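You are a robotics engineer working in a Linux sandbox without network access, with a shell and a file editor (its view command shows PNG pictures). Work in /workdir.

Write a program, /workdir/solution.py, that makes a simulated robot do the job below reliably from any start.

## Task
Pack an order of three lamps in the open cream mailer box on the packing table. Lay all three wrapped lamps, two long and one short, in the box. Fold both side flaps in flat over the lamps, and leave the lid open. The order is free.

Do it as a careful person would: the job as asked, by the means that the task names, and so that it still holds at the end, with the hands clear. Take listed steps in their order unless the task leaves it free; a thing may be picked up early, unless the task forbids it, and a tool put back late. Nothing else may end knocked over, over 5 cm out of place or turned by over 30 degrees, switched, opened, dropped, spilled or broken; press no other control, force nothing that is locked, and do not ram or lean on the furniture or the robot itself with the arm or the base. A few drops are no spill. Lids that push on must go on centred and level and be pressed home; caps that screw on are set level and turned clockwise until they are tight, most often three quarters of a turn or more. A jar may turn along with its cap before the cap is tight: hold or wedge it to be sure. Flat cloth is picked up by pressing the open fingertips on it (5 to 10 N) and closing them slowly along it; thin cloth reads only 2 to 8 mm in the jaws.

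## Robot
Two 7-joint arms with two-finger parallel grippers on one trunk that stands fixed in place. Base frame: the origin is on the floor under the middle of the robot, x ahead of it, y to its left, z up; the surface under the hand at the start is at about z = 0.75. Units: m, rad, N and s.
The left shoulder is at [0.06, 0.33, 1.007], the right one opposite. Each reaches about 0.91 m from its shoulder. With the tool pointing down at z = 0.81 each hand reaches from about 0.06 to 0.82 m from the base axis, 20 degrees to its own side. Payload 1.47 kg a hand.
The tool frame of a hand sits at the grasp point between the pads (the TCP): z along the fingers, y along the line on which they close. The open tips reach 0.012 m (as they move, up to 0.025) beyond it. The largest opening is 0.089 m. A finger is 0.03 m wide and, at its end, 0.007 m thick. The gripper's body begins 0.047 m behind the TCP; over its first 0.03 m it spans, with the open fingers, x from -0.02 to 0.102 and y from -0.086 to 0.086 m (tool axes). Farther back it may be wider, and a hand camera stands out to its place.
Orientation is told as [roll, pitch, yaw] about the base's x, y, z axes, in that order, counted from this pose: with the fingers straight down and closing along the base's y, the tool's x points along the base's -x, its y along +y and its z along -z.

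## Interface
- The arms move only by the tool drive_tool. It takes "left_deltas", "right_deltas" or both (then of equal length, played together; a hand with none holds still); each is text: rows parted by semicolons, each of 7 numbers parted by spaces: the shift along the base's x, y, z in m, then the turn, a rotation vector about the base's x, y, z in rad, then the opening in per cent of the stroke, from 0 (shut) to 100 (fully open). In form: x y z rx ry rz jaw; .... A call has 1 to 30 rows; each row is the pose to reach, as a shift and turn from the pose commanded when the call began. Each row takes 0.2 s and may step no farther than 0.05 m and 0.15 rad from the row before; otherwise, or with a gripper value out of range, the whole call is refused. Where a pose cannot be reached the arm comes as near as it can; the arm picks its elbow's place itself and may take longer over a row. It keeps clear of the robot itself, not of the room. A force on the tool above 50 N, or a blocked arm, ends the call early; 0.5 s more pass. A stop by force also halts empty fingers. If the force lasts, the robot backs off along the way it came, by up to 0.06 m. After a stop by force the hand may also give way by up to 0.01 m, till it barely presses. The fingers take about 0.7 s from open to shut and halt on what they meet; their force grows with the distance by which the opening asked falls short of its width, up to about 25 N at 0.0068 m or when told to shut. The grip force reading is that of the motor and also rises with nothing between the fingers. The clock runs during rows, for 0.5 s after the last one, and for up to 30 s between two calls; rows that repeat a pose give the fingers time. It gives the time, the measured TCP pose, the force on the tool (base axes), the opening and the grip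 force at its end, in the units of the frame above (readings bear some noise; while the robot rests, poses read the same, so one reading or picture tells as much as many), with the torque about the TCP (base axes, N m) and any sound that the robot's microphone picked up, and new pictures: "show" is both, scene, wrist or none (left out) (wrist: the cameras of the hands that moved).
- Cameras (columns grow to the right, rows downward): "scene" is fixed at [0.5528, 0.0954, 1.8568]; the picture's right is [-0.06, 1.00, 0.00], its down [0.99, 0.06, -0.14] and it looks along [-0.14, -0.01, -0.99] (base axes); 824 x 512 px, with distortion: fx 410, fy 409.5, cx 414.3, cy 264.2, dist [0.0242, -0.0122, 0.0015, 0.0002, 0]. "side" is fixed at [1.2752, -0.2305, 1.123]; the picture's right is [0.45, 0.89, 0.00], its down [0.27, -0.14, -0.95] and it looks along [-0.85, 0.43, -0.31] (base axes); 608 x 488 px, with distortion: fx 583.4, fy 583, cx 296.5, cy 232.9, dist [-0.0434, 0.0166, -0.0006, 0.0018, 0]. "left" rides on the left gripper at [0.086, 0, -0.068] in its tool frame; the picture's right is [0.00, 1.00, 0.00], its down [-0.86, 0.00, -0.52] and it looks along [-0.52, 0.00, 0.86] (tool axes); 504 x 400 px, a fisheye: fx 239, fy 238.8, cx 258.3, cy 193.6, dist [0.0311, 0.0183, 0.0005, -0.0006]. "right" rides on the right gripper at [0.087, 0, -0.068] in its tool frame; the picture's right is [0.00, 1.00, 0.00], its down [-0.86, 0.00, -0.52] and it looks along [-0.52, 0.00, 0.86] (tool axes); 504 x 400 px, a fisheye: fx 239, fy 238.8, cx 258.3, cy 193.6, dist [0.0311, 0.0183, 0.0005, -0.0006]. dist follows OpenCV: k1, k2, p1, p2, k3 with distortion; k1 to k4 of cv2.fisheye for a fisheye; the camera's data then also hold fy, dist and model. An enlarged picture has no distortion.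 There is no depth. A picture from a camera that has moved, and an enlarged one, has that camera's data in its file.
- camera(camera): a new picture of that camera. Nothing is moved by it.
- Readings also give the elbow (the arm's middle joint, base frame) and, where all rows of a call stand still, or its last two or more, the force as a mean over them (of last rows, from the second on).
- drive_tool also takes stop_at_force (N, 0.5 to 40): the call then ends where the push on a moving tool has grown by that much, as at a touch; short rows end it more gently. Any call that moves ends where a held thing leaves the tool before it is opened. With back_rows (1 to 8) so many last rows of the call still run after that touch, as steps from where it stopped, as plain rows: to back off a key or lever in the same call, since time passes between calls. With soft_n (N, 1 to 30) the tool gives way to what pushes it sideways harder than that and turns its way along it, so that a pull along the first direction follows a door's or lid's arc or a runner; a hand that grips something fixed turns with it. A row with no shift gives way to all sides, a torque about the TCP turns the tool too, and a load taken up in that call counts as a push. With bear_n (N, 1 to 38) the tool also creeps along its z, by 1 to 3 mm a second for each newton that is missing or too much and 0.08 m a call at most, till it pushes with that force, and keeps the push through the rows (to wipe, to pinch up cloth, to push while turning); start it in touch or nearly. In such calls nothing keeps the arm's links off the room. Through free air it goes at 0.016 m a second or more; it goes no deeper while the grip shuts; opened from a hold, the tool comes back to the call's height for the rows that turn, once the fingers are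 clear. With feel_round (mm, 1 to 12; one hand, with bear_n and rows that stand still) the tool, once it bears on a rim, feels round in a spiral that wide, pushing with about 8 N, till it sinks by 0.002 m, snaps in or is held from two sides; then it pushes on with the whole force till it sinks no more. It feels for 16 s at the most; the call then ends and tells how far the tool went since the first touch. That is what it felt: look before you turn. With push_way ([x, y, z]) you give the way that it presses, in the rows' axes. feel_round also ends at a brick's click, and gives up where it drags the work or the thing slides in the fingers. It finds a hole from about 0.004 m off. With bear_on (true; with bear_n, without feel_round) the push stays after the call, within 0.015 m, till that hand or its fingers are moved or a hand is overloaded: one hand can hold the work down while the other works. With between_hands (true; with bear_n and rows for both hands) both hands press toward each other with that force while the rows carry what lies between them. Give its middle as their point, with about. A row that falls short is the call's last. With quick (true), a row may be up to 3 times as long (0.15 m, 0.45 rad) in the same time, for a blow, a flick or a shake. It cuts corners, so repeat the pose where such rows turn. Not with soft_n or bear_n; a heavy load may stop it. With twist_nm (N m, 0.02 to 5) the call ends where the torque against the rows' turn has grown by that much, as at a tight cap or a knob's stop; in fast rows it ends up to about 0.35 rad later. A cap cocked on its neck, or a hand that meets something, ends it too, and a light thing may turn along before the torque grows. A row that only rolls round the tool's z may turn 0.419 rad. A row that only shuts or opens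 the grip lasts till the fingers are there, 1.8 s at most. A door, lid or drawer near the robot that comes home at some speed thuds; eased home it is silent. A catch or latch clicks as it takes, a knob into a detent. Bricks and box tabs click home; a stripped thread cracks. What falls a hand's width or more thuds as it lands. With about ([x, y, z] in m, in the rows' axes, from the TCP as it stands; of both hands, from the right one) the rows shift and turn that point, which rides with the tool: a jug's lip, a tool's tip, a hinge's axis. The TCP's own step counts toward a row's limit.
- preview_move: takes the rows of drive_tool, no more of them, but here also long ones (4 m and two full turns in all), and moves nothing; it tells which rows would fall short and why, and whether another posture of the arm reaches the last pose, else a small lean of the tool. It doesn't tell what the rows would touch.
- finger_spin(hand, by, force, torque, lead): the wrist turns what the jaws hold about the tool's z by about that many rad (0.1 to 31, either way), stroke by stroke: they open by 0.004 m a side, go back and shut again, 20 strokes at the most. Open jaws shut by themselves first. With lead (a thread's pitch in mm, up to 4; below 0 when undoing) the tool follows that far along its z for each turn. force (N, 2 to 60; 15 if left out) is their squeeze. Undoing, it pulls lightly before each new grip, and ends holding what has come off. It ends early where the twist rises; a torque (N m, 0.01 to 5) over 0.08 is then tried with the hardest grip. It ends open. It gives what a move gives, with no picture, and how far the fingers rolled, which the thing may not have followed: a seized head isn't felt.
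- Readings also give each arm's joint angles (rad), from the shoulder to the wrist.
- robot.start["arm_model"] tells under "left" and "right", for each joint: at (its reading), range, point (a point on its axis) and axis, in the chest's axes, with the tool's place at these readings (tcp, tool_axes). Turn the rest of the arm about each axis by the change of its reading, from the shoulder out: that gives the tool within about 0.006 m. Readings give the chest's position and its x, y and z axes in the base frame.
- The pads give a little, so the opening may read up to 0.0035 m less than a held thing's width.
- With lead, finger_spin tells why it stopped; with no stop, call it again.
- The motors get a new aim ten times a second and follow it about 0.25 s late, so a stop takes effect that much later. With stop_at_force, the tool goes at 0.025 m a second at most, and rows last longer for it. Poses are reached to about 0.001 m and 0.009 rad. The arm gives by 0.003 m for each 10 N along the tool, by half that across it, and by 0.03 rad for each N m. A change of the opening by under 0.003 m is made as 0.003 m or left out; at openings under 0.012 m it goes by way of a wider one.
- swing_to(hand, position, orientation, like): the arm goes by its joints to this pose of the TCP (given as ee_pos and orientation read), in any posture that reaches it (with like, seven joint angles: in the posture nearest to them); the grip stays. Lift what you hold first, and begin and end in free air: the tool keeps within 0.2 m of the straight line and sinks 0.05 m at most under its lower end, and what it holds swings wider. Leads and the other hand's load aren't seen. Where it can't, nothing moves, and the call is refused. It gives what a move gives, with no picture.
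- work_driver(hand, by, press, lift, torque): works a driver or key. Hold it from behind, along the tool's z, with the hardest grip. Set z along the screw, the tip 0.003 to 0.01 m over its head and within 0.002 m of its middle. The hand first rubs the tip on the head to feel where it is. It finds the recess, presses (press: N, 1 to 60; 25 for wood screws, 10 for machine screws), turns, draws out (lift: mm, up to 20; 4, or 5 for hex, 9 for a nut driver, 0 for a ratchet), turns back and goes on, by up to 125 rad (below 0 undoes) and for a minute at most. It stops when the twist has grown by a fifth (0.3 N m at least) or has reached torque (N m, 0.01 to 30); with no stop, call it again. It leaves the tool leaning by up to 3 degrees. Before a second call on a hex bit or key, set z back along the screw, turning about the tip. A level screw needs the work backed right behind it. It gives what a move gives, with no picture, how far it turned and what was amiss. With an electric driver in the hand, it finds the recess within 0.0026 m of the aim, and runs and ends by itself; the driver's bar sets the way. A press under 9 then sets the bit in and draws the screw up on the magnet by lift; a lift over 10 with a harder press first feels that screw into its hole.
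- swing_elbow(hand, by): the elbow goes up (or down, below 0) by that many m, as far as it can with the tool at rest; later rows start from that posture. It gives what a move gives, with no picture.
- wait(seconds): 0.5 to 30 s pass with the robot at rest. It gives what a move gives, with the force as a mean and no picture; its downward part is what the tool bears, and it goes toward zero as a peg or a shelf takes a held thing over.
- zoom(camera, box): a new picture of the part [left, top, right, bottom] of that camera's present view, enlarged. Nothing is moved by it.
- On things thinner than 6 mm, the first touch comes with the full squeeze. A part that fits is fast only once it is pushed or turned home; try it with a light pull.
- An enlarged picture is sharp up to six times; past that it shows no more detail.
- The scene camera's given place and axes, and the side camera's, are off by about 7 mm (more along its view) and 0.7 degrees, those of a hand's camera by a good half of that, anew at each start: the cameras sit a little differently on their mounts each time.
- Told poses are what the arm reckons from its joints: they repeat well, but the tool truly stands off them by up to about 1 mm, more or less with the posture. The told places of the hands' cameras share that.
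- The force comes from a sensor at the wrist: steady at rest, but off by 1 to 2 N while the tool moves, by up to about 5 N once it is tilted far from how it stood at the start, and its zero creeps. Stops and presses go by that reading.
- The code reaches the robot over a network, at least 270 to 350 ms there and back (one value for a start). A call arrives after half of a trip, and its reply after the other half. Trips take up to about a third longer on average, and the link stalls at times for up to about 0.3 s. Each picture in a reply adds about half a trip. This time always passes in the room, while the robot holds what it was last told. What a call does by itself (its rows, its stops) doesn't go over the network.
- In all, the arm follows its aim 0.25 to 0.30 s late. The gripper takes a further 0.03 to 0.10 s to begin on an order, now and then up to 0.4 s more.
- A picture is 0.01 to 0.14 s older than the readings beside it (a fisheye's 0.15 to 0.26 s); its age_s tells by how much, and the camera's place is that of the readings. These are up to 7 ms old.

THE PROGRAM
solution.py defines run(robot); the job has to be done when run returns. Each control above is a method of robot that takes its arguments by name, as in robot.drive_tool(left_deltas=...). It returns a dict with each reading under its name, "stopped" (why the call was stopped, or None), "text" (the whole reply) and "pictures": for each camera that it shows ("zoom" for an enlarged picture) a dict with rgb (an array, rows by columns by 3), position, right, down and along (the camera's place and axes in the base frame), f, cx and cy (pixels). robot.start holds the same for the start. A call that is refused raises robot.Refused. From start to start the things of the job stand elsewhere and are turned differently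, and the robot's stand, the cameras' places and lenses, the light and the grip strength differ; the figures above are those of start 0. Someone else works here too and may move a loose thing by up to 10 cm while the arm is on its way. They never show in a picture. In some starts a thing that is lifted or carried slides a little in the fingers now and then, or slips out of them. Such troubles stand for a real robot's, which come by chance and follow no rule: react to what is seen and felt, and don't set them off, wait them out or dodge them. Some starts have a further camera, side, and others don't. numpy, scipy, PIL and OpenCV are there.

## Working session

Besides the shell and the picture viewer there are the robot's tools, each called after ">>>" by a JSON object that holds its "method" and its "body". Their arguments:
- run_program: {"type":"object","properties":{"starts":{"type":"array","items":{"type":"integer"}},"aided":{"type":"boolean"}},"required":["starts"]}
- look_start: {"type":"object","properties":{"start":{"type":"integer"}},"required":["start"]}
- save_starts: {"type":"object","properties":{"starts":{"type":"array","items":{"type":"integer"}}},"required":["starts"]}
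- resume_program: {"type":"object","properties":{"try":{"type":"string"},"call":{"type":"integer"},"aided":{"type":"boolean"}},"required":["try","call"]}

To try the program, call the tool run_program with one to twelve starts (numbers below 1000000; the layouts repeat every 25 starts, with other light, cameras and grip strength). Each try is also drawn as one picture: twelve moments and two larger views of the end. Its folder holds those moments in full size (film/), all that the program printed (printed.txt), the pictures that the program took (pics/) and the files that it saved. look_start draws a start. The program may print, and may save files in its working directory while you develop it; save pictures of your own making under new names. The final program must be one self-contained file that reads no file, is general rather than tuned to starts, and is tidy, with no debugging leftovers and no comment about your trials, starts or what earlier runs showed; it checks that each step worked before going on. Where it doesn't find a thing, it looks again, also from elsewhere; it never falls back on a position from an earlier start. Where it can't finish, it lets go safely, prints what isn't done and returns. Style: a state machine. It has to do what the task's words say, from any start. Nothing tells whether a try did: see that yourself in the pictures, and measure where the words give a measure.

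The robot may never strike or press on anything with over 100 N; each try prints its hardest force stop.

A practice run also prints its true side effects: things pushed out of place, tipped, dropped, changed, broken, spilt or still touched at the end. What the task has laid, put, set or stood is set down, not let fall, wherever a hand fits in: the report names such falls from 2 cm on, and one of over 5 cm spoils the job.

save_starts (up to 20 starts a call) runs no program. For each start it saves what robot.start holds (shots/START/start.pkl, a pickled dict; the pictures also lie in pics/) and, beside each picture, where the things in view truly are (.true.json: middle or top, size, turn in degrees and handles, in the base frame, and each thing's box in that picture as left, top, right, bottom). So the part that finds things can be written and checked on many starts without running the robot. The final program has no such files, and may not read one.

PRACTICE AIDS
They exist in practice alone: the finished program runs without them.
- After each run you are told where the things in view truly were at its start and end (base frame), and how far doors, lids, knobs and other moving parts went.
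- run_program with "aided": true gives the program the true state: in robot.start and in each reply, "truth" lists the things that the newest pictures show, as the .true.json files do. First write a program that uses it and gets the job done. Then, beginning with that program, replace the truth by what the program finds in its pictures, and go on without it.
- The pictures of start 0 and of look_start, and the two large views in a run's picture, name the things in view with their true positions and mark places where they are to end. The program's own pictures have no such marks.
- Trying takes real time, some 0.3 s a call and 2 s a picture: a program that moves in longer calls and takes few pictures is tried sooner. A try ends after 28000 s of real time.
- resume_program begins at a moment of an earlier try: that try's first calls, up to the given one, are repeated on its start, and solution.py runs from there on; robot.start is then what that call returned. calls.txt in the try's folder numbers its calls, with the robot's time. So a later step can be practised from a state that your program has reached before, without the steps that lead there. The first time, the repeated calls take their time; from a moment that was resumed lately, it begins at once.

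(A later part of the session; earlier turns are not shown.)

>>> {"method": "run_program", "body": {"starts": [3012,3113,3214,3315,3416,3517,3618,3719,3820,3921,4022,4123]}}

```text
start 3012: the program ran to its end; ended at 381 s after 180 calls; force stops 0; side effects: none; picture: runs/027_start3012/film.png
truly, at the start (base frame, m): long wrapped lamp middle [0.441, 0.033, 0.771], turned -89.0 degrees; mailer box top [0.828, 0.137, 0.753], turned 35.0 degrees; long wrapped lamp middle [0.349, -0.159, 0.771], turned -165.0 degrees; short wrapped lamp middle [0.302, 0.274, 0.771], turned 174.0 degrees; mailer box right flap middle [0.918, 0.204, 0.843], turned to 110.0 degrees (shut 0.0, open 180.0); mailer box left flap middle [0.735, 0.073, 0.843], turned to 110.0 degrees (shut 0.0, open 180.0); mailer box tuck flap middle [0.669, 0.359, 0.824], turned to 68.0 degrees (shut 90.0, open 0.0); mailer box lid middle [0.724, 0.283, 0.81], turned to 180.9 degrees (shut 0.0, open 180.0); white weighing tray middle [0.595, 0.608, 0.762], turned -90.0 degrees; mailer box middle [0.828, 0.137, 0.78], turned 35.0 degrees
truly, at the end (base frame, m): long wrapped lamp middle [0.786, 0.194, 0.774], turned -51.0 degrees; mailer box top [0.824, 0.141, 0.753], turned 36.0 degrees; long wrapped lamp middle [0.864, 0.095, 0.774], turned -51.0 degrees; short wrapped lamp middle [0.823, 0.147, 0.774], turned 125.0 degrees; mailer box right flap middle [0.873, 0.18, 0.808], turned to -0.0 degrees (shut 0.0, open 180.0); mailer box left flap middle [0.771, 0.106, 0.808], turned to -0.0 degrees (shut 0.0, open 180.0); white weighing tray middle [0.595, 0.608, 0.762], turned -90.0 degrees; green pass sticker middle [0.55, 0.701, 0.751], turned -90.0 degrees
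truly, parts that move: mailer box right flap turns from 0 (shut) to 180 (open) degrees: 110 at the start, -0 to 110.1 on the way, -0 at the end; mailer box left flap turns from 0 (shut) to 180 (open) degrees: 110 at the start, -0 to 113.7 on the way, -0 at the end; mailer box tuck flap turns from 90 (shut) to 0 (open) degrees: 68 at the start, 67.9 to 68 on the way, 67.9 at the end; mailer box lid turns from 0 (shut) to 180 (open) degrees: 180.9 at the start, 180.9 to 183.3 on the way, 183.3 at the end
All three lamps lie in the box, both side flaps are folded in, and the lid is open.

start 3113: the program ran to its end; ended at 407 s after 181 calls; force stops 0; side effects: none; picture: runs/027_start3113/film.png
truly, at the start (base frame, m): long wrapped lamp middle [0.589, -0.079, 0.771], turned -11.0 degrees; mailer box top [0.8, 0.188, 0.753], turned -101.0 degrees; long wrapped lamp middle [0.405, -0.155, 0.771], turned -111.0 degrees; short wrapped lamp middle [0.433, 0.348, 0.771], turned -153.0 degrees; mailer box right flap middle [0.781, 0.077, 0.843], turned to 110.0 degrees (shut 0.0, open 180.0); mailer box left flap middle [0.824, 0.298, 0.843], turned to 110.0 degrees (shut 0.0, open 180.0); blue bin middle [0.75, -0.332, 0.815], turned -96.0 degrees
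truly, at the end (base frame, m): long wrapped lamp middle [0.74, 0.21, 0.774], turned -17.0 degrees; mailer box top [0.802, 0.188, 0.753], turned -101.0 degrees; long wrapped lamp middle [0.86, 0.183, 0.774], turned 179.0 degrees; short wrapped lamp middle [0.792, 0.18, 0.774], turned 167.0 degrees; mailer box right flap middle [0.793, 0.126, 0.808], turned to -0.0 degrees (shut 0.0, open 180.0); mailer box left flap middle [0.816, 0.25, 0.808], turned to -0.0 degrees (shut 0.0, open 180.0)
truly, parts that move: mailer box right flap turns from 0 (shut) to 180 (open) degrees: 110 at the start, -0 to 112 on the way, -0 at the end; mailer box left flap turns from 0 (shut) to 180 (open) degrees: 110 at the start, -0 to 110.1 on the way, -0 at the end; mailer box lid turns from 0 (shut) to 180 (open) degrees: 180.9 at the start, 180.9 to 183.1 on the way, 183.1 at the end; mailer box tuck flap turns from 90 (shut) to 0 (open) degrees: 68 at the start, 67.9 to 68 on the way, 67.9 at the end
All three lamps lie in the box, both side flaps are folded in, and the lid is open.

start 3214: the program ran to its end; ended at 403 s after 185 calls; force stops 0; side effects: none; picture: runs/027_start3214/film.png
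truly, at the start (base frame, m): long wrapped lamp middle [0.323, -0.03, 0.771], turned -46.0 degrees; mailer box top [0.763, 0.06, 0.753], turned 128.0 degrees; long wrapped lamp middle [0.301, -0.376, 0.771], turned -54.0 degrees; short wrapped lamp middle [0.304, 0.244, 0.771], turned -51.0 degrees; mailer box right flap middle [0.691, 0.146, 0.843], turned to 110.0 degrees (shut 0.0, open 180.0); mailer box left flap middle [0.831, -0.03, 0.843], turned to 110.0 degrees (shut 0.0, open 180.0); mailer box tuck flap middle [0.549, -0.111, 0.824], turned to 68.0 degrees (shut 90.0, open 0.0); mailer box lid middle [0.622, -0.052, 0.81], turned to 180.9 degrees (shut 0.0, open 180.0); white weighing tray middle [0.595, 0.508, 0.762], turned -90.0 degrees; green pass sticker middle [0.55, 0.601, 0.751], turned -90.0 degrees; green pass sticker middle [0.6, 0.605, 0.751], turned -80.0 degrees; sticker sheet middle [0.6, 0.605, 0.75], turned -86.0 degrees; green pass sticker middle [0.65, 0.608, 0.751], turned -70.0 degrees; blue bin middle [0.699, -0.382, 0.815], turned -96.0 degrees; mailer box middle [0.763, 0.06, 0.78], turned 128.0 degrees; large bubble wrap sheet middle [0.711, -0.384, 0.774], its own corners [[0.585, -0.273, 0.793], [0.556, -0.464, 0.786], [0.849, -0.494, 0.789], [0.859, -0.302, 0.789]], 89% lying open
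truly, at the end (base frame, m): long wrapped lamp middle [0.818, 0.089, 0.774], turned 30.0 degrees; mailer box top [0.764, 0.061, 0.753], turned 128.0 degrees; long wrapped lamp middle [0.764, 0.056, 0.774], turned 41.0 degrees; short wrapped lamp middle [0.716, 0.014, 0.774], turned -143.0 degrees; mailer box right flap middle [0.723, 0.109, 0.808], turned to -0.0 degrees (shut 0.0, open 180.0); mailer box left flap middle [0.801, 0.01, 0.808], turned to -0.0 degrees (shut 0.0, open 180.0); green pass sticker middle [0.55, 0.601, 0.751], turned -90.0 degrees; white weighing tray middle [0.595, 0.508, 0.762], turned -90.0 degrees; parcel scale tare button middle [0.538, 0.74, 0.769], slid to -0.0 (shut 0.0, open 0.002); green pass sticker middle [0.6, 0.605, 0.751], turned -80.0 degrees; sticker sheet middle [0.6, 0.605, 0.75], turned -86.0 degrees
truly, parts that move: mailer box right flap turns from 0 (shut) to 180 (open) degrees: 110 at the start, -0 to 110.1 on the way, -0 at the end; mailer box left flap turns from 0 (shut) to 180 (open) degrees: 110 at the start, -0 to 110.1 on the way, -0 at the end; mailer box tuck flap turns from 90 (shut) to 0 (open) degrees: 68 at the start, 67.9 to 68 on the way, 67.9 at the end; mailer box lid turns from 0 (shut) to 180 (open) degrees: 180.9 at the start, 180.9 to 182.4 on the way, 182.4 at the end; parcel scale tare button slides from 0 (shut) to 2 (open) mm: -0 at the start, -0 to -0 on the way, -0 at the end
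All three lamps lie in the box, both side flaps are folded in, and the lid is open.

start 3315: the program ran to its end; ended at 350 s after 161 calls; force stops 0; side effects: none; picture: runs/027_start3315/film.png
truly, at the start (base frame, m): long wrapped lamp middle [0.315, 0.049, 0.771], turned -91.0 degrees; mailer box top [0.703, 0.074, 0.753], turned -111.0 degrees; long wrapped lamp middle [0.339, -0.355, 0.771], turned 131.0 degrees; short wrapped lamp middle [0.406, 0.293, 0.771], turned 81.0 degrees; mailer box right flap middle [0.666, -0.032, 0.843], turned to 110.0 degrees (shut 0.0, open 180.0); mailer box left flap middle [0.745, 0.178, 0.843], turned to 110.0 degrees (shut 0.0, open 180.0)
truly, at the end (base frame, m): long wrapped lamp middle [0.644, 0.101, 0.774], turned -27.0 degrees; mailer box top [0.703, 0.074, 0.753], turned -111.0 degrees; long wrapped lamp middle [0.763, 0.058, 0.774], turned 164.0 degrees; short wrapped lamp middle [0.694, 0.066, 0.774], turned 157.0 degrees; mailer box right flap middle [0.683, 0.014, 0.808], turned to -0.0 degrees (shut 0.0, open 180.0); mailer box left flap middle [0.727, 0.132, 0.808], turned to -0.0 degrees (shut 0.0, open 180.0); green pass sticker middle [0.55, 0.651, 0.751], turned -90.0 degrees; white weighing tray middle [0.595, 0.558, 0.762], turned -90.0 degrees
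truly, parts that move: mailer box right flap turns from 0 (shut) to 180 (open) degrees: 110 at the start, -0 to 110.1 on the way, -0 at the end; mailer box left flap turns from 0 (shut) to 180 (open) degrees: 110 at the start, -0 to 110.1 on the way, -0 at the end; mailer box lid turns from 0 (shut) to 180 (open) degrees: 180.9 at the start, 180.9 to 182 on the way, 182 at the end; mailer box tuck flap turns from 90 (shut) to 0 (open) degrees: 68 at the start, 67.9 to 68 on the way, 67.9 at the end
All three lamps lie in the box, both side flaps are folded in, and the lid is open.

start 3416: the program ran to its end; ended at 338 s after 155 calls; force stops 0; side effects: none; picture: runs/027_start3416/film.png
truly, at the start (base frame, m): long wrapped lamp middle [0.405, -0.012, 0.771], turned 118.0 degrees; mailer box top [0.726, 0.061, 0.753], turned 171.0 degrees; long wrapped lamp middle [0.324, -0.296, 0.771], turned -34.0 degrees; short wrapped lamp middle [0.454, 0.281, 0.771], turned -130.0 degrees; mailer box right flap middle [0.614, 0.076, 0.843], turned to 110.0 degrees (shut 0.0, open 180.0); mailer box left flap middle [0.837, 0.041, 0.843], turned to 110.0 degrees (shut 0.0, open 180.0); mailer box tuck flap middle [0.685, -0.209, 0.824], turned to 68.0 degrees (shut 90.0, open 0.0); mailer box lid middle [0.698, -0.117, 0.81], turned to 180.9 degrees (shut 0.0, open 180.0); blue bin middle [0.699, -0.382, 0.815], turned -96.0 degrees; large bubble wrap sheet middle [0.711, -0.384, 0.774], its own corners [[0.585, -0.273, 0.793], [0.556, -0.464, 0.786], [0.849, -0.494, 0.789], [0.859, -0.302, 0.789]], 89% lying open
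truly, at the end (base frame, m): long wrapped lamp middle [0.72, -0.008, 0.774], turned 80.0 degrees; mailer box top [0.726, 0.061, 0.753], turned 171.0 degrees; long wrapped lamp middle [0.741, 0.12, 0.774], turned 80.0 degrees; short wrapped lamp middle [0.727, 0.055, 0.774], turned -100.0 degrees; mailer box right flap middle [0.664, 0.068, 0.808], turned to -0.0 degrees (shut 0.0, open 180.0); mailer box left flap middle [0.788, 0.049, 0.808], turned to -0.0 degrees (shut 0.0, open 180.0); green pass sticker middle [0.55, 0.601, 0.751], turned -90.0 degrees; white weighing tray middle [0.595, 0.508, 0.762], turned -90.0 degrees; parcel scale tare button middle [0.538, 0.74, 0.769], slid to -0.0 (shut 0.0, open 0.002); green pass sticker middle [0.6, 0.605, 0.751], turned -80.0 degrees; sticker sheet middle [0.6, 0.605, 0.75], turned -86.0 degrees
truly, parts that move: mailer box right flap turns from 0 (shut) to 180 (open) degrees: 110 at the start, -0 to 110.1 on the way, -0 at the end; mailer box left flap turns from 0 (shut) to 180 (open) degrees: 110 at the start, -0 to 110.1 on the way, -0 at the end; mailer box tuck flap turns from 90 (shut) to 0 (open) degrees: 68 at the start, 67.9 to 68 on the way, 67.9 at the end; mailer box lid turns from 0 (shut) to 180 (open) degrees: 180.9 at the start, 180.9 to 182 on the way, 182 at the end; parcel scale tare button slides from 0 (shut) to 2 (open) mm: -0 at the start, -0 to -0 on the way, -0 at the end
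All three lamps lie in the box, both side flaps are folded in, and the lid is open.

start 3517: the program ran to its end; ended at 325 s after 153 calls; force stops 0; side effects: none; picture: runs/027_start3517/film.png
truly, at the start (base frame, m): long wrapped lamp middle [0.297, 0.225, 0.771], turned 172.0 degrees; mailer box top [0.674, 0.125, 0.753], turned -68.0 degrees; long wrapped lamp middle [0.319, -0.257, 0.771], turned -160.0 degrees; short wrapped lamp middle [0.437, 0.331, 0.771], turned 66.0 degrees; mailer box right flap middle [0.718, 0.022, 0.843], turned to 110.0 degrees (shut 0.0, open 180.0); mailer box left flap middle [0.634, 0.23, 0.843], turned to 110.0 degrees (shut 0.0, open 180.0); mailer box middle [0.674, 0.125, 0.78], turned -68.0 degrees; blue bin middle [0.65, -0.282, 0.815], turned -96.0 degrees
truly, at the end (base frame, m): long wrapped lamp middle [0.619, 0.095, 0.774], turned -155.0 degrees; mailer box top [0.676, 0.126, 0.753], turned -68.0 degrees; long wrapped lamp middle [0.735, 0.142, 0.774], turned -165.0 degrees; short wrapped lamp middle [0.67, 0.136, 0.774], turned 21.0 degrees; mailer box right flap middle [0.702, 0.068, 0.808], turned to -0.0 degrees (shut 0.0, open 180.0); mailer box left flap middle [0.655, 0.185, 0.808], turned to -0.0 degrees (shut 0.0, open 180.0); white weighing tray middle [0.545, 0.608, 0.762], turned -90.0 degrees; green pass sticker middle [0.5, 0.701, 0.751], turned -90.0 degrees; green pass sticker middle [0.55, 0.705, 0.751], turned -80.0 degrees; sticker sheet middle [0.55, 0.705, 0.75], turned -86.0 degrees
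truly, parts that move: mailer box right flap turns from 0 (shut) to 180 (open) degrees: 110 at the start, -0 to 110.1 on the way, -0 at the end; mailer box left flap turns from 0 (shut) to 180 (open) degrees: 110 at the start, -0 to 110.1 on the way, -0 at the end; mailer box lid turns from 0 (shut) to 180 (open) degrees: 180.9 at the start, 180.9 to 182 on the way, 182 at the end; mailer box tuck flap turns from 90 (shut) to 0 (open) degrees: 68 at the start, 67.9 to 68 on the way, 67.9 at the end
All three lamps lie in the box, both side flaps are folded in, and the lid is open.

start 3618: the program ran to its end; ended at 358 s after 160 calls; force stops 0; side effects: none; picture: runs/027_start3618/film.png
truly, at the start (base frame, m): long wrapped lamp middle [0.449, 0.081, 0.771], turned -13.0 degrees; mailer box top [0.697, -0.032, 0.753], turned 24.0 degrees; long wrapped lamp middle [0.312, -0.399, 0.771], turned 128.0 degrees; short wrapped lamp middle [0.425, 0.292, 0.771], turned 53.0 degrees; mailer box right flap middle [0.799, 0.016, 0.843], turned to 110.0 degrees (shut 0.0, open 180.0); mailer box left flap middle [0.593, -0.076, 0.843], turned to 110.0 degrees (shut 0.0, open 180.0); mailer box tuck flap middle [0.585, 0.217, 0.824], turned to 68.0 degrees (shut 90.0, open 0.0); mailer box lid middle [0.624, 0.132, 0.81], turned to 180.9 degrees (shut 0.0, open 180.0); blue bin middle [0.649, -0.332, 0.815], turned -96.0 degrees; large bubble wrap sheet middle [0.661, -0.334, 0.774], its own corners [[0.535, -0.223, 0.793], [0.506, -0.414, 0.786], [0.799, -0.444, 0.789], [0.809, -0.252, 0.789]], 89% lying open; small bubble wrap sheet middle [0.649, -0.333, 0.755], its own corners [[0.512, -0.235, 0.755], [0.497, -0.406, 0.755], [0.786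, -0.432, 0.755], [0.801, -0.261, 0.755]], 100% lying open; small bubble wrap sheet middle [0.657, -0.332, 0.76], its own corners [[0.522, -0.231, 0.76], [0.504, -0.402, 0.76], [0.792, -0.433, 0.76], [0.81, -0.262, 0.76]], 100% lying open; small bubble wrap sheet middle [0.667, -0.334, 0.765], its own corners [[0.531, -0.235, 0.765], [0.515, -0.406, 0.765], [0.803, -0.434, 0.764], [0.82, -0.262, 0.765]], 100% lying open; mailer box middle [0.697, -0.032, 0.78], turned 24.0 degrees
truly, at the end (base frame, m): long wrapped lamp middle [0.699, -0.029, 0.774], turned -67.0 degrees; mailer box top [0.697, -0.033, 0.753], turned 24.0 degrees; long wrapped lamp middle [0.725, -0.088, 0.774], turned 113.0 degrees; short wrapped lamp middle [0.671, 0.028, 0.774], turned 113.0 degrees; mailer box right flap middle [0.754, -0.005, 0.808], turned to -0.0 degrees (shut 0.0, open 180.0); mailer box left flap middle [0.639, -0.056, 0.808], turned to -0.0 degrees (shut 0.0, open 180.0); white weighing tray middle [0.545, 0.558, 0.762], turned -90.0 degrees; green pass sticker middle [0.5, 0.651, 0.751], turned -90.0 degrees; green pass sticker middle [0.55, 0.655, 0.751], turned -80.0 degrees; sticker sheet middle [0.55, 0.655, 0.75], turned -86.0 degrees
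truly, parts that move: mailer box right flap turns from 0 (shut) to 180 (open) degrees: 110 at the start, -0 to 110.1 on the way, -0 at the end; mailer box left flap turns from 0 (shut) to 180 (open) degrees: 110 at the start, -0 to 110.1 on the way, -0 at the end; mailer box tuck flap turns from 90 (shut) to 0 (open) degrees: 68 at the start, 67.9 to 68 on the way, 67.9 at the end; mailer box lid turns from 0 (shut) to 180 (open) degrees: 180.9 at the start, 180.9 to 182 on the way, 182 at the end; parcel scale tare button slides from 0 (shut) to 2 (open) mm: -0 at the start, -0 to -0 on the way, -0 at the end
All three lamps lie in the box, both side flaps are folded in, and the lid is open.

start 3719: the program ran to its end; ended at 338 s after 158 calls; force stops 0; side effects: none; picture: runs/027_start3719/film.png
truly, at the start (base frame, m): long wrapped lamp middle [0.394, -0.057, 0.771], turned 97.0 degrees; mailer box top [0.796, 0.095, 0.753], turned 128.0 degrees; long wrapped lamp middle [0.358, -0.147, 0.771], turned 103.0 degrees; short wrapped lamp middle [0.425, 0.037, 0.771], turned 113.0 degrees; mailer box right flap middle [0.725, 0.182, 0.843], turned to 110.0 degrees (shut 0.0, open 180.0); mailer box left flap middle [0.863, 0.004, 0.843], turned to 110.0 degrees (shut 0.0, open 180.0); mailer box tuck flap middle [0.58, -0.074, 0.824], turned to 68.0 degrees (shut 90.0, open 0.0); mailer box lid middle [0.654, -0.016, 0.81], turned to 180.9 degrees (shut 0.0, open 180.0); white weighing tray middle [0.545, 0.508, 0.762], turned -90.0 degrees; blue bin middle [0.649, -0.382, 0.815], turned -96.0 degrees; large bubble wrap sheet middle [0.661, -0.384, 0.774], its own corners [[0.535, -0.273, 0.793], [0.506, -0.464, 0.786],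 [0.799, -0.494, 0.789], [0.809, -0.302, 0.789]], 89% lying open; small bubble wrap sheet middle [0.649, -0.383, 0.755], its own corners [[0.512, -0.285, 0.755], [0.497, -0.456, 0.755], [0.786, -0.482, 0.755], [0.801, -0.311, 0.755]], 100% lying open; small bubble wrap sheet middle [0.657, -0.382, 0.76], its own corners [[0.522, -0.281, 0.76], [0.504, -0.452, 0.76], [0.792, -0.483, 0.76], [0.81, -0.312, 0.76]], 100% lying open; small bubble wrap sheet middle [0.667, -0.384, 0.765], its own corners [[0.531, -0.285, 0.765], [0.515, -0.456, 0.765], [0.803, -0.484, 0.764], [0.82, -0.312, 0.765]], 100% lying open; green pass sticker middle [0.5, 0.601, 0.751], turned -90.0 degrees; green pass sticker middle [0.55, 0.605, 0.751], turned -80.0 degrees
truly, at the end (base frame, m): long wrapped lamp middle [0.744, 0.054, 0.774], turned -146.0 degrees; mailer box top [0.796, 0.095, 0.753], turned 128.0 degrees; long wrapped lamp middle [0.844, 0.134, 0.774], turned 41.0 degrees; short wrapped lamp middle [0.785, 0.1, 0.774], turned 35.0 degrees; mailer box right flap middle [0.756, 0.143, 0.808], turned to -0.0 degrees (shut 0.0, open 180.0); mailer box left flap middle [0.833, 0.044, 0.808], turned to -0.0 degrees (shut 0.0, open 180.0); green pass sticker middle [0.5, 0.601, 0.751], turned -90.0 degrees; white weighing tray middle [0.545, 0.508, 0.762], turned -90.0 degrees; green pass sticker middle [0.55, 0.605, 0.751], turned -80.0 degrees; sticker sheet middle [0.55, 0.605, 0.75], turned -86.0 degrees; parcel scale tare button middle [0.488, 0.74, 0.769], slid to -0.0 (shut 0.0, open 0.002); green pass sticker middle [0.6, 0.608, 0.751], turned -70.0 degrees
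truly, parts that move: mailer box right flap turns from 0 (shut) to 180 (open) degrees: 110 at the start, -0 to 110.1 on the way, -0 at the end; mailer box left flap turns from 0 (shut) to 180 (open) degrees: 110 at the start, -0 to 110.1 on the way, -0 at the end; mailer box tuck flap turns from 90 (shut) to 0 (open) degrees: 68 at the start, 67.9 to 68 on the way, 67.9 at the end; mailer box lid turns from 0 (shut) to 180 (open) degrees: 180.9 at the start, 180.9 to 182 on the way, 182 at the end; parcel scale tare button slides from 0 (shut) to 2 (open) mm: -0 at the start, -0 to -0 on the way, -0 at the end
All three lamps lie in the box, both side flaps are folded in, and the lid is open.

start 3820: the program ran to its end; ended at 331 s after 152 calls; force stops 0; side effects: none; picture: runs/027_start3820/film.png
truly, at the start (base frame, m): long wrapped lamp middle [0.371, 0.224, 0.771], turned 114.0 degrees; mailer box top [0.704, 0.132, 0.753], turned 106.0 degrees; long wrapped lamp middle [0.411, -0.311, 0.771], turned 177.0 degrees; short wrapped lamp middle [0.603, 0.375, 0.771], turned -136.0 degrees; mailer box right flap middle [0.671, 0.24, 0.843], turned to 110.0 degrees (shut 0.0, open 180.0); mailer box left flap middle [0.732, 0.023, 0.843], turned to 110.0 degrees (shut 0.0, open 180.0); mailer box tuck flap middle [0.441, 0.057, 0.824], turned to 68.0 degrees (shut 90.0, open 0.0); mailer box lid middle [0.531, 0.083, 0.81], turned to 180.9 degrees (shut 0.0, open 180.0); blue bin middle [0.749, -0.282, 0.815], turned -96.0 degrees; mailer box middle [0.704, 0.132, 0.78], turned 106.0 degrees; large bubble wrap sheet middle [0.761, -0.284, 0.774], its own corners [[0.635, -0.173, 0.793], [0.606, -0.364, 0.786], [0.899, -0.394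, 0.789], [0.909, -0.202, 0.789]], 89% lying open; small bubble wrap sheet middle [0.749, -0.283, 0.755], its own corners [[0.612, -0.185, 0.755], [0.597, -0.356, 0.755], [0.886, -0.382, 0.755], [0.901, -0.211, 0.755]], 100% lying open; small bubble wrap sheet middle [0.757, -0.282, 0.76], its own corners [[0.622, -0.181, 0.76], [0.604, -0.352, 0.76], [0.892, -0.383, 0.76], [0.91, -0.212, 0.76]], 100% lying open; small bubble wrap sheet middle [0.767, -0.284, 0.765], its own corners [[0.631, -0.185, 0.765], [0.615, -0.356, 0.765], [0.903, -0.384, 0.764], [0.92, -0.212, 0.765]], 100% lying open
truly, at the end (base frame, m): long wrapped lamp middle [0.64, 0.113, 0.774], turned 14.0 degrees; mailer box top [0.704, 0.132, 0.753], turned 106.0 degrees; long wrapped lamp middle [0.765, 0.146, 0.774], turned -167.0 degrees; short wrapped lamp middle [0.699, 0.13, 0.774], turned -166.0 degrees; mailer box right flap middle [0.685, 0.192, 0.808], turned to -0.0 degrees (shut 0.0, open 180.0); mailer box left flap middle [0.719, 0.071, 0.808], turned to -0.0 degrees (shut 0.0, open 180.0)
truly, parts that move: mailer box right flap turns from 0 (shut) to 180 (open) degrees: 110 at the start, -0 to 110.1 on the way, -0 at the end; mailer box left flap turns from 0 (shut) to 180 (open) degrees: 110 at the start, -0 to 110.1 on the way, -0 at the end; mailer box tuck flap turns from 90 (shut) to 0 (open) degrees: 68 at the start, 67.9 to 68 on the way, 67.9 at the end; mailer box lid turns from 0 (shut) to 180 (open) degrees: 180.9 at the start, 180.9 to 181.9 on the way, 181.9 at the end
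All three lamps lie in the box, both side flaps are folded in, and the lid is open.

start 3921: the program ran to its end; ended at 326 s after 153 calls; force stops 0; side effects: none; picture: runs/027_start3921/film.png
truly, at the start (base frame, m): long wrapped lamp middle [0.399, 0.066, 0.771], turned -141.0 degrees; mailer box top [0.751, 0.136, 0.753], turned -92.0 degrees; long wrapped lamp middle [0.397, -0.254, 0.771], turned -68.0 degrees; short wrapped lamp middle [0.43, 0.307, 0.771], turned 53.0 degrees; mailer box right flap middle [0.749, 0.023, 0.843], turned to 110.0 degrees (shut 0.0, open 180.0); mailer box left flap middle [0.758, 0.248, 0.843], turned to 110.0 degrees (shut 0.0, open 180.0); mailer box middle [0.751, 0.136, 0.78], turned -92.0 degrees
truly, at the end (base frame, m): long wrapped lamp middle [0.688, 0.133, 0.774], turned -179.0 degrees; mailer box top [0.751, 0.136, 0.753], turned -92.0 degrees; long wrapped lamp middle [0.809, 0.126, 0.774], turned -7.0 degrees; short wrapped lamp middle [0.748, 0.148, 0.774], turned -3.0 degrees; mailer box right flap middle [0.751, 0.073, 0.808], turned to -0.0 degrees (shut 0.0, open 180.0); mailer box left flap middle [0.756, 0.199, 0.808], turned to -0.0 degrees (shut 0.0, open 180.0)
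truly, parts that move: mailer box right flap turns from 0 (shut) to 180 (open) degrees: 110 at the start, -0 to 110.1 on the way, -0 at the end; mailer box left flap turns from 0 (shut) to 180 (open) degrees: 110 at the start, -0 to 110.1 on the way, -0 at the end; mailer box lid turns from 0 (shut) to 180 (open) degrees: 180.9 at the start, 180.9 to 181.9 on the way, 181.9 at the end; mailer box tuck flap turns from 90 (shut) to 0 (open) degrees: 68 at the start, 67.9 to 68 on the way, 67.9 at the end
All three lamps lie in the box, both side flaps are folded in, and the lid is open.

start 4022: the program ran to its end; ended at 375 s after 178 calls; force stops 0; side effects: none; picture: runs/027_start4022/film.png
truly, at the start (base frame, m): long wrapped lamp middle [0.37, 0.054, 0.771], turned -145.0 degrees; mailer box top [0.704, -0.004, 0.753], turned 21.0 degrees; long wrapped lamp middle [0.361, -0.19, 0.771], turned -144.0 degrees; short wrapped lamp middle [0.487, 0.148, 0.771], turned 175.0 degrees; mailer box right flap middle [0.808, 0.038, 0.843], turned to 110.0 degrees (shut 0.0, open 180.0); mailer box left flap middle [0.598, -0.042, 0.843], turned to 110.0 degrees (shut 0.0, open 180.0); mailer box tuck flap middle [0.606, 0.251, 0.824], turned to 68.0 degrees (shut 90.0, open 0.0); mailer box lid middle [0.64, 0.164, 0.81], turned to 180.9 degrees (shut 0.0, open 180.0)
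truly, at the end (base frame, m): long wrapped lamp middle [0.686, 0.066, 0.774], turned -73.0 degrees; mailer box top [0.703, -0.001, 0.753], turned 21.0 degrees; long wrapped lamp middle [0.731, -0.054, 0.774], turned -65.0 degrees; short wrapped lamp middle [0.701, 0.008, 0.774], turned 109.0 degrees; mailer box right flap middle [0.761, 0.024, 0.808], turned to -0.0 degrees (shut 0.0, open 180.0); mailer box left flap middle [0.643, -0.021, 0.808], turned to -0.0 degrees (shut 0.0, open 180.0); green pass sticker middle [0.6, 0.601, 0.751], turned -90.0 degrees
truly, parts that move: mailer box right flap turns from 0 (shut) to 180 (open) degrees: 110 at the start, -0 to 110.1 on the way, -0 at the end; mailer box left flap turns from 0 (shut) to 180 (open) degrees: 110 at the start, -0 to 111.6 on the way, -0 at the end; mailer box tuck flap turns from 90 (shut) to 0 (open) degrees: 68 at the start, 67.9 to 68 on the way, 67.9 at the end; mailer box lid turns from 0 (shut) to 180 (open) degrees: 180.9 at the start, 180.9 to 182.8 on the way, 182.8 at the end
All three lamps lie in the box, both side flaps are folded in, and the lid is open.

start 4123: the program ran to its end; ended at 411 s after 184 calls; force stops 0; side effects: none; picture: runs/027_start4123/film.png
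truly, at the start (base frame, m): long wrapped lamp middle [0.279, 0.15, 0.771], turned 176.0 degrees; mailer box top [0.752, 0.12, 0.753], turned -101.0 degrees; long wrapped lamp middle [0.39, -0.302, 0.771], turned 59.0 degrees; short wrapped lamp middle [0.525, 0.391, 0.771], turned 69.0 degrees; mailer box right flap middle [0.733, 0.009, 0.843], turned to 110.0 degrees (shut 0.0, open 180.0); mailer box left flap middle [0.776, 0.23, 0.843], turned to 110.0 degrees (shut 0.0, open 180.0); blue bin middle [0.699, -0.282, 0.815], turned -96.0 degrees; large bubble wrap sheet middle [0.711, -0.284, 0.774], its own corners [[0.585, -0.173, 0.793], [0.556, -0.364, 0.786], [0.849, -0.394, 0.789], [0.859, -0.202, 0.789]], 89% lying open; small bubble wrap sheet middle [0.699, -0.283, 0.755], its own corners [[0.562, -0.185, 0.755], [0.547, -0.356, 0.755], [0.836, -0.382, 0.755], [0.851, -0.211, 0.755]], 100% lying open; small bubble wrap sheet middle [0.707, -0.282, 0.76], its own corners [[0.572, -0.181, 0.76], [0.554, -0.352, 0.76], [0.842, -0.383, 0.76], [0.86, -0.212, 0.76]], 100% lying open; small bubble wrap sheet middle [0.717, -0.284, 0.765], its own corners [[0.581, -0.185, 0.765], [0.565, -0.356, 0.765], [0.853, -0.384, 0.764], [0.87, -0.212, 0.765]], 100% lying open
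truly, at the end (base frame, m): long wrapped lamp middle [0.689, 0.137, 0.774], turned 166.0 degrees; mailer box top [0.754, 0.12, 0.753], turned -101.0 degrees; long wrapped lamp middle [0.811, 0.117, 0.774], turned -3.0 degrees; short wrapped lamp middle [0.745, 0.11, 0.774], turned -13.0 degrees; mailer box right flap middle [0.744, 0.058, 0.808], turned to -0.0 degrees (shut 0.0, open 180.0); mailer box left flap middle [0.768, 0.181, 0.808], turned to -0.0 degrees (shut 0.0, open 180.0); white weighing tray middle [0.595, 0.608, 0.762], turned -90.0 degrees; green pass sticker middle [0.55, 0.701, 0.751], turned -90.0 degrees
truly, parts that move: mailer box right flap turns from 0 (shut) to 180 (open) degrees: 110 at the start, -0 to 115.2 on the way, -0 at the end; mailer box left flap turns from 0 (shut) to 180 (open) degrees: 110 at the start, -0 to 110.1 on the way, -0 at the end; mailer box lid turns from 0 (shut) to 180 (open) degrees: 180.9 at the start, 180.9 to 182.8 on the way, 182.8 at the end; mailer box tuck flap turns from 90 (shut) to 0 (open) degrees: 68 at the start, 67.9 to 68 on the way, 67.9 at the end
All three lamps lie in the box, both side flaps are folded in, and the lid is open.
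```

```bash
cd /workdir && cp solution.py dev/good_027.py
```

```text
(no output)
```

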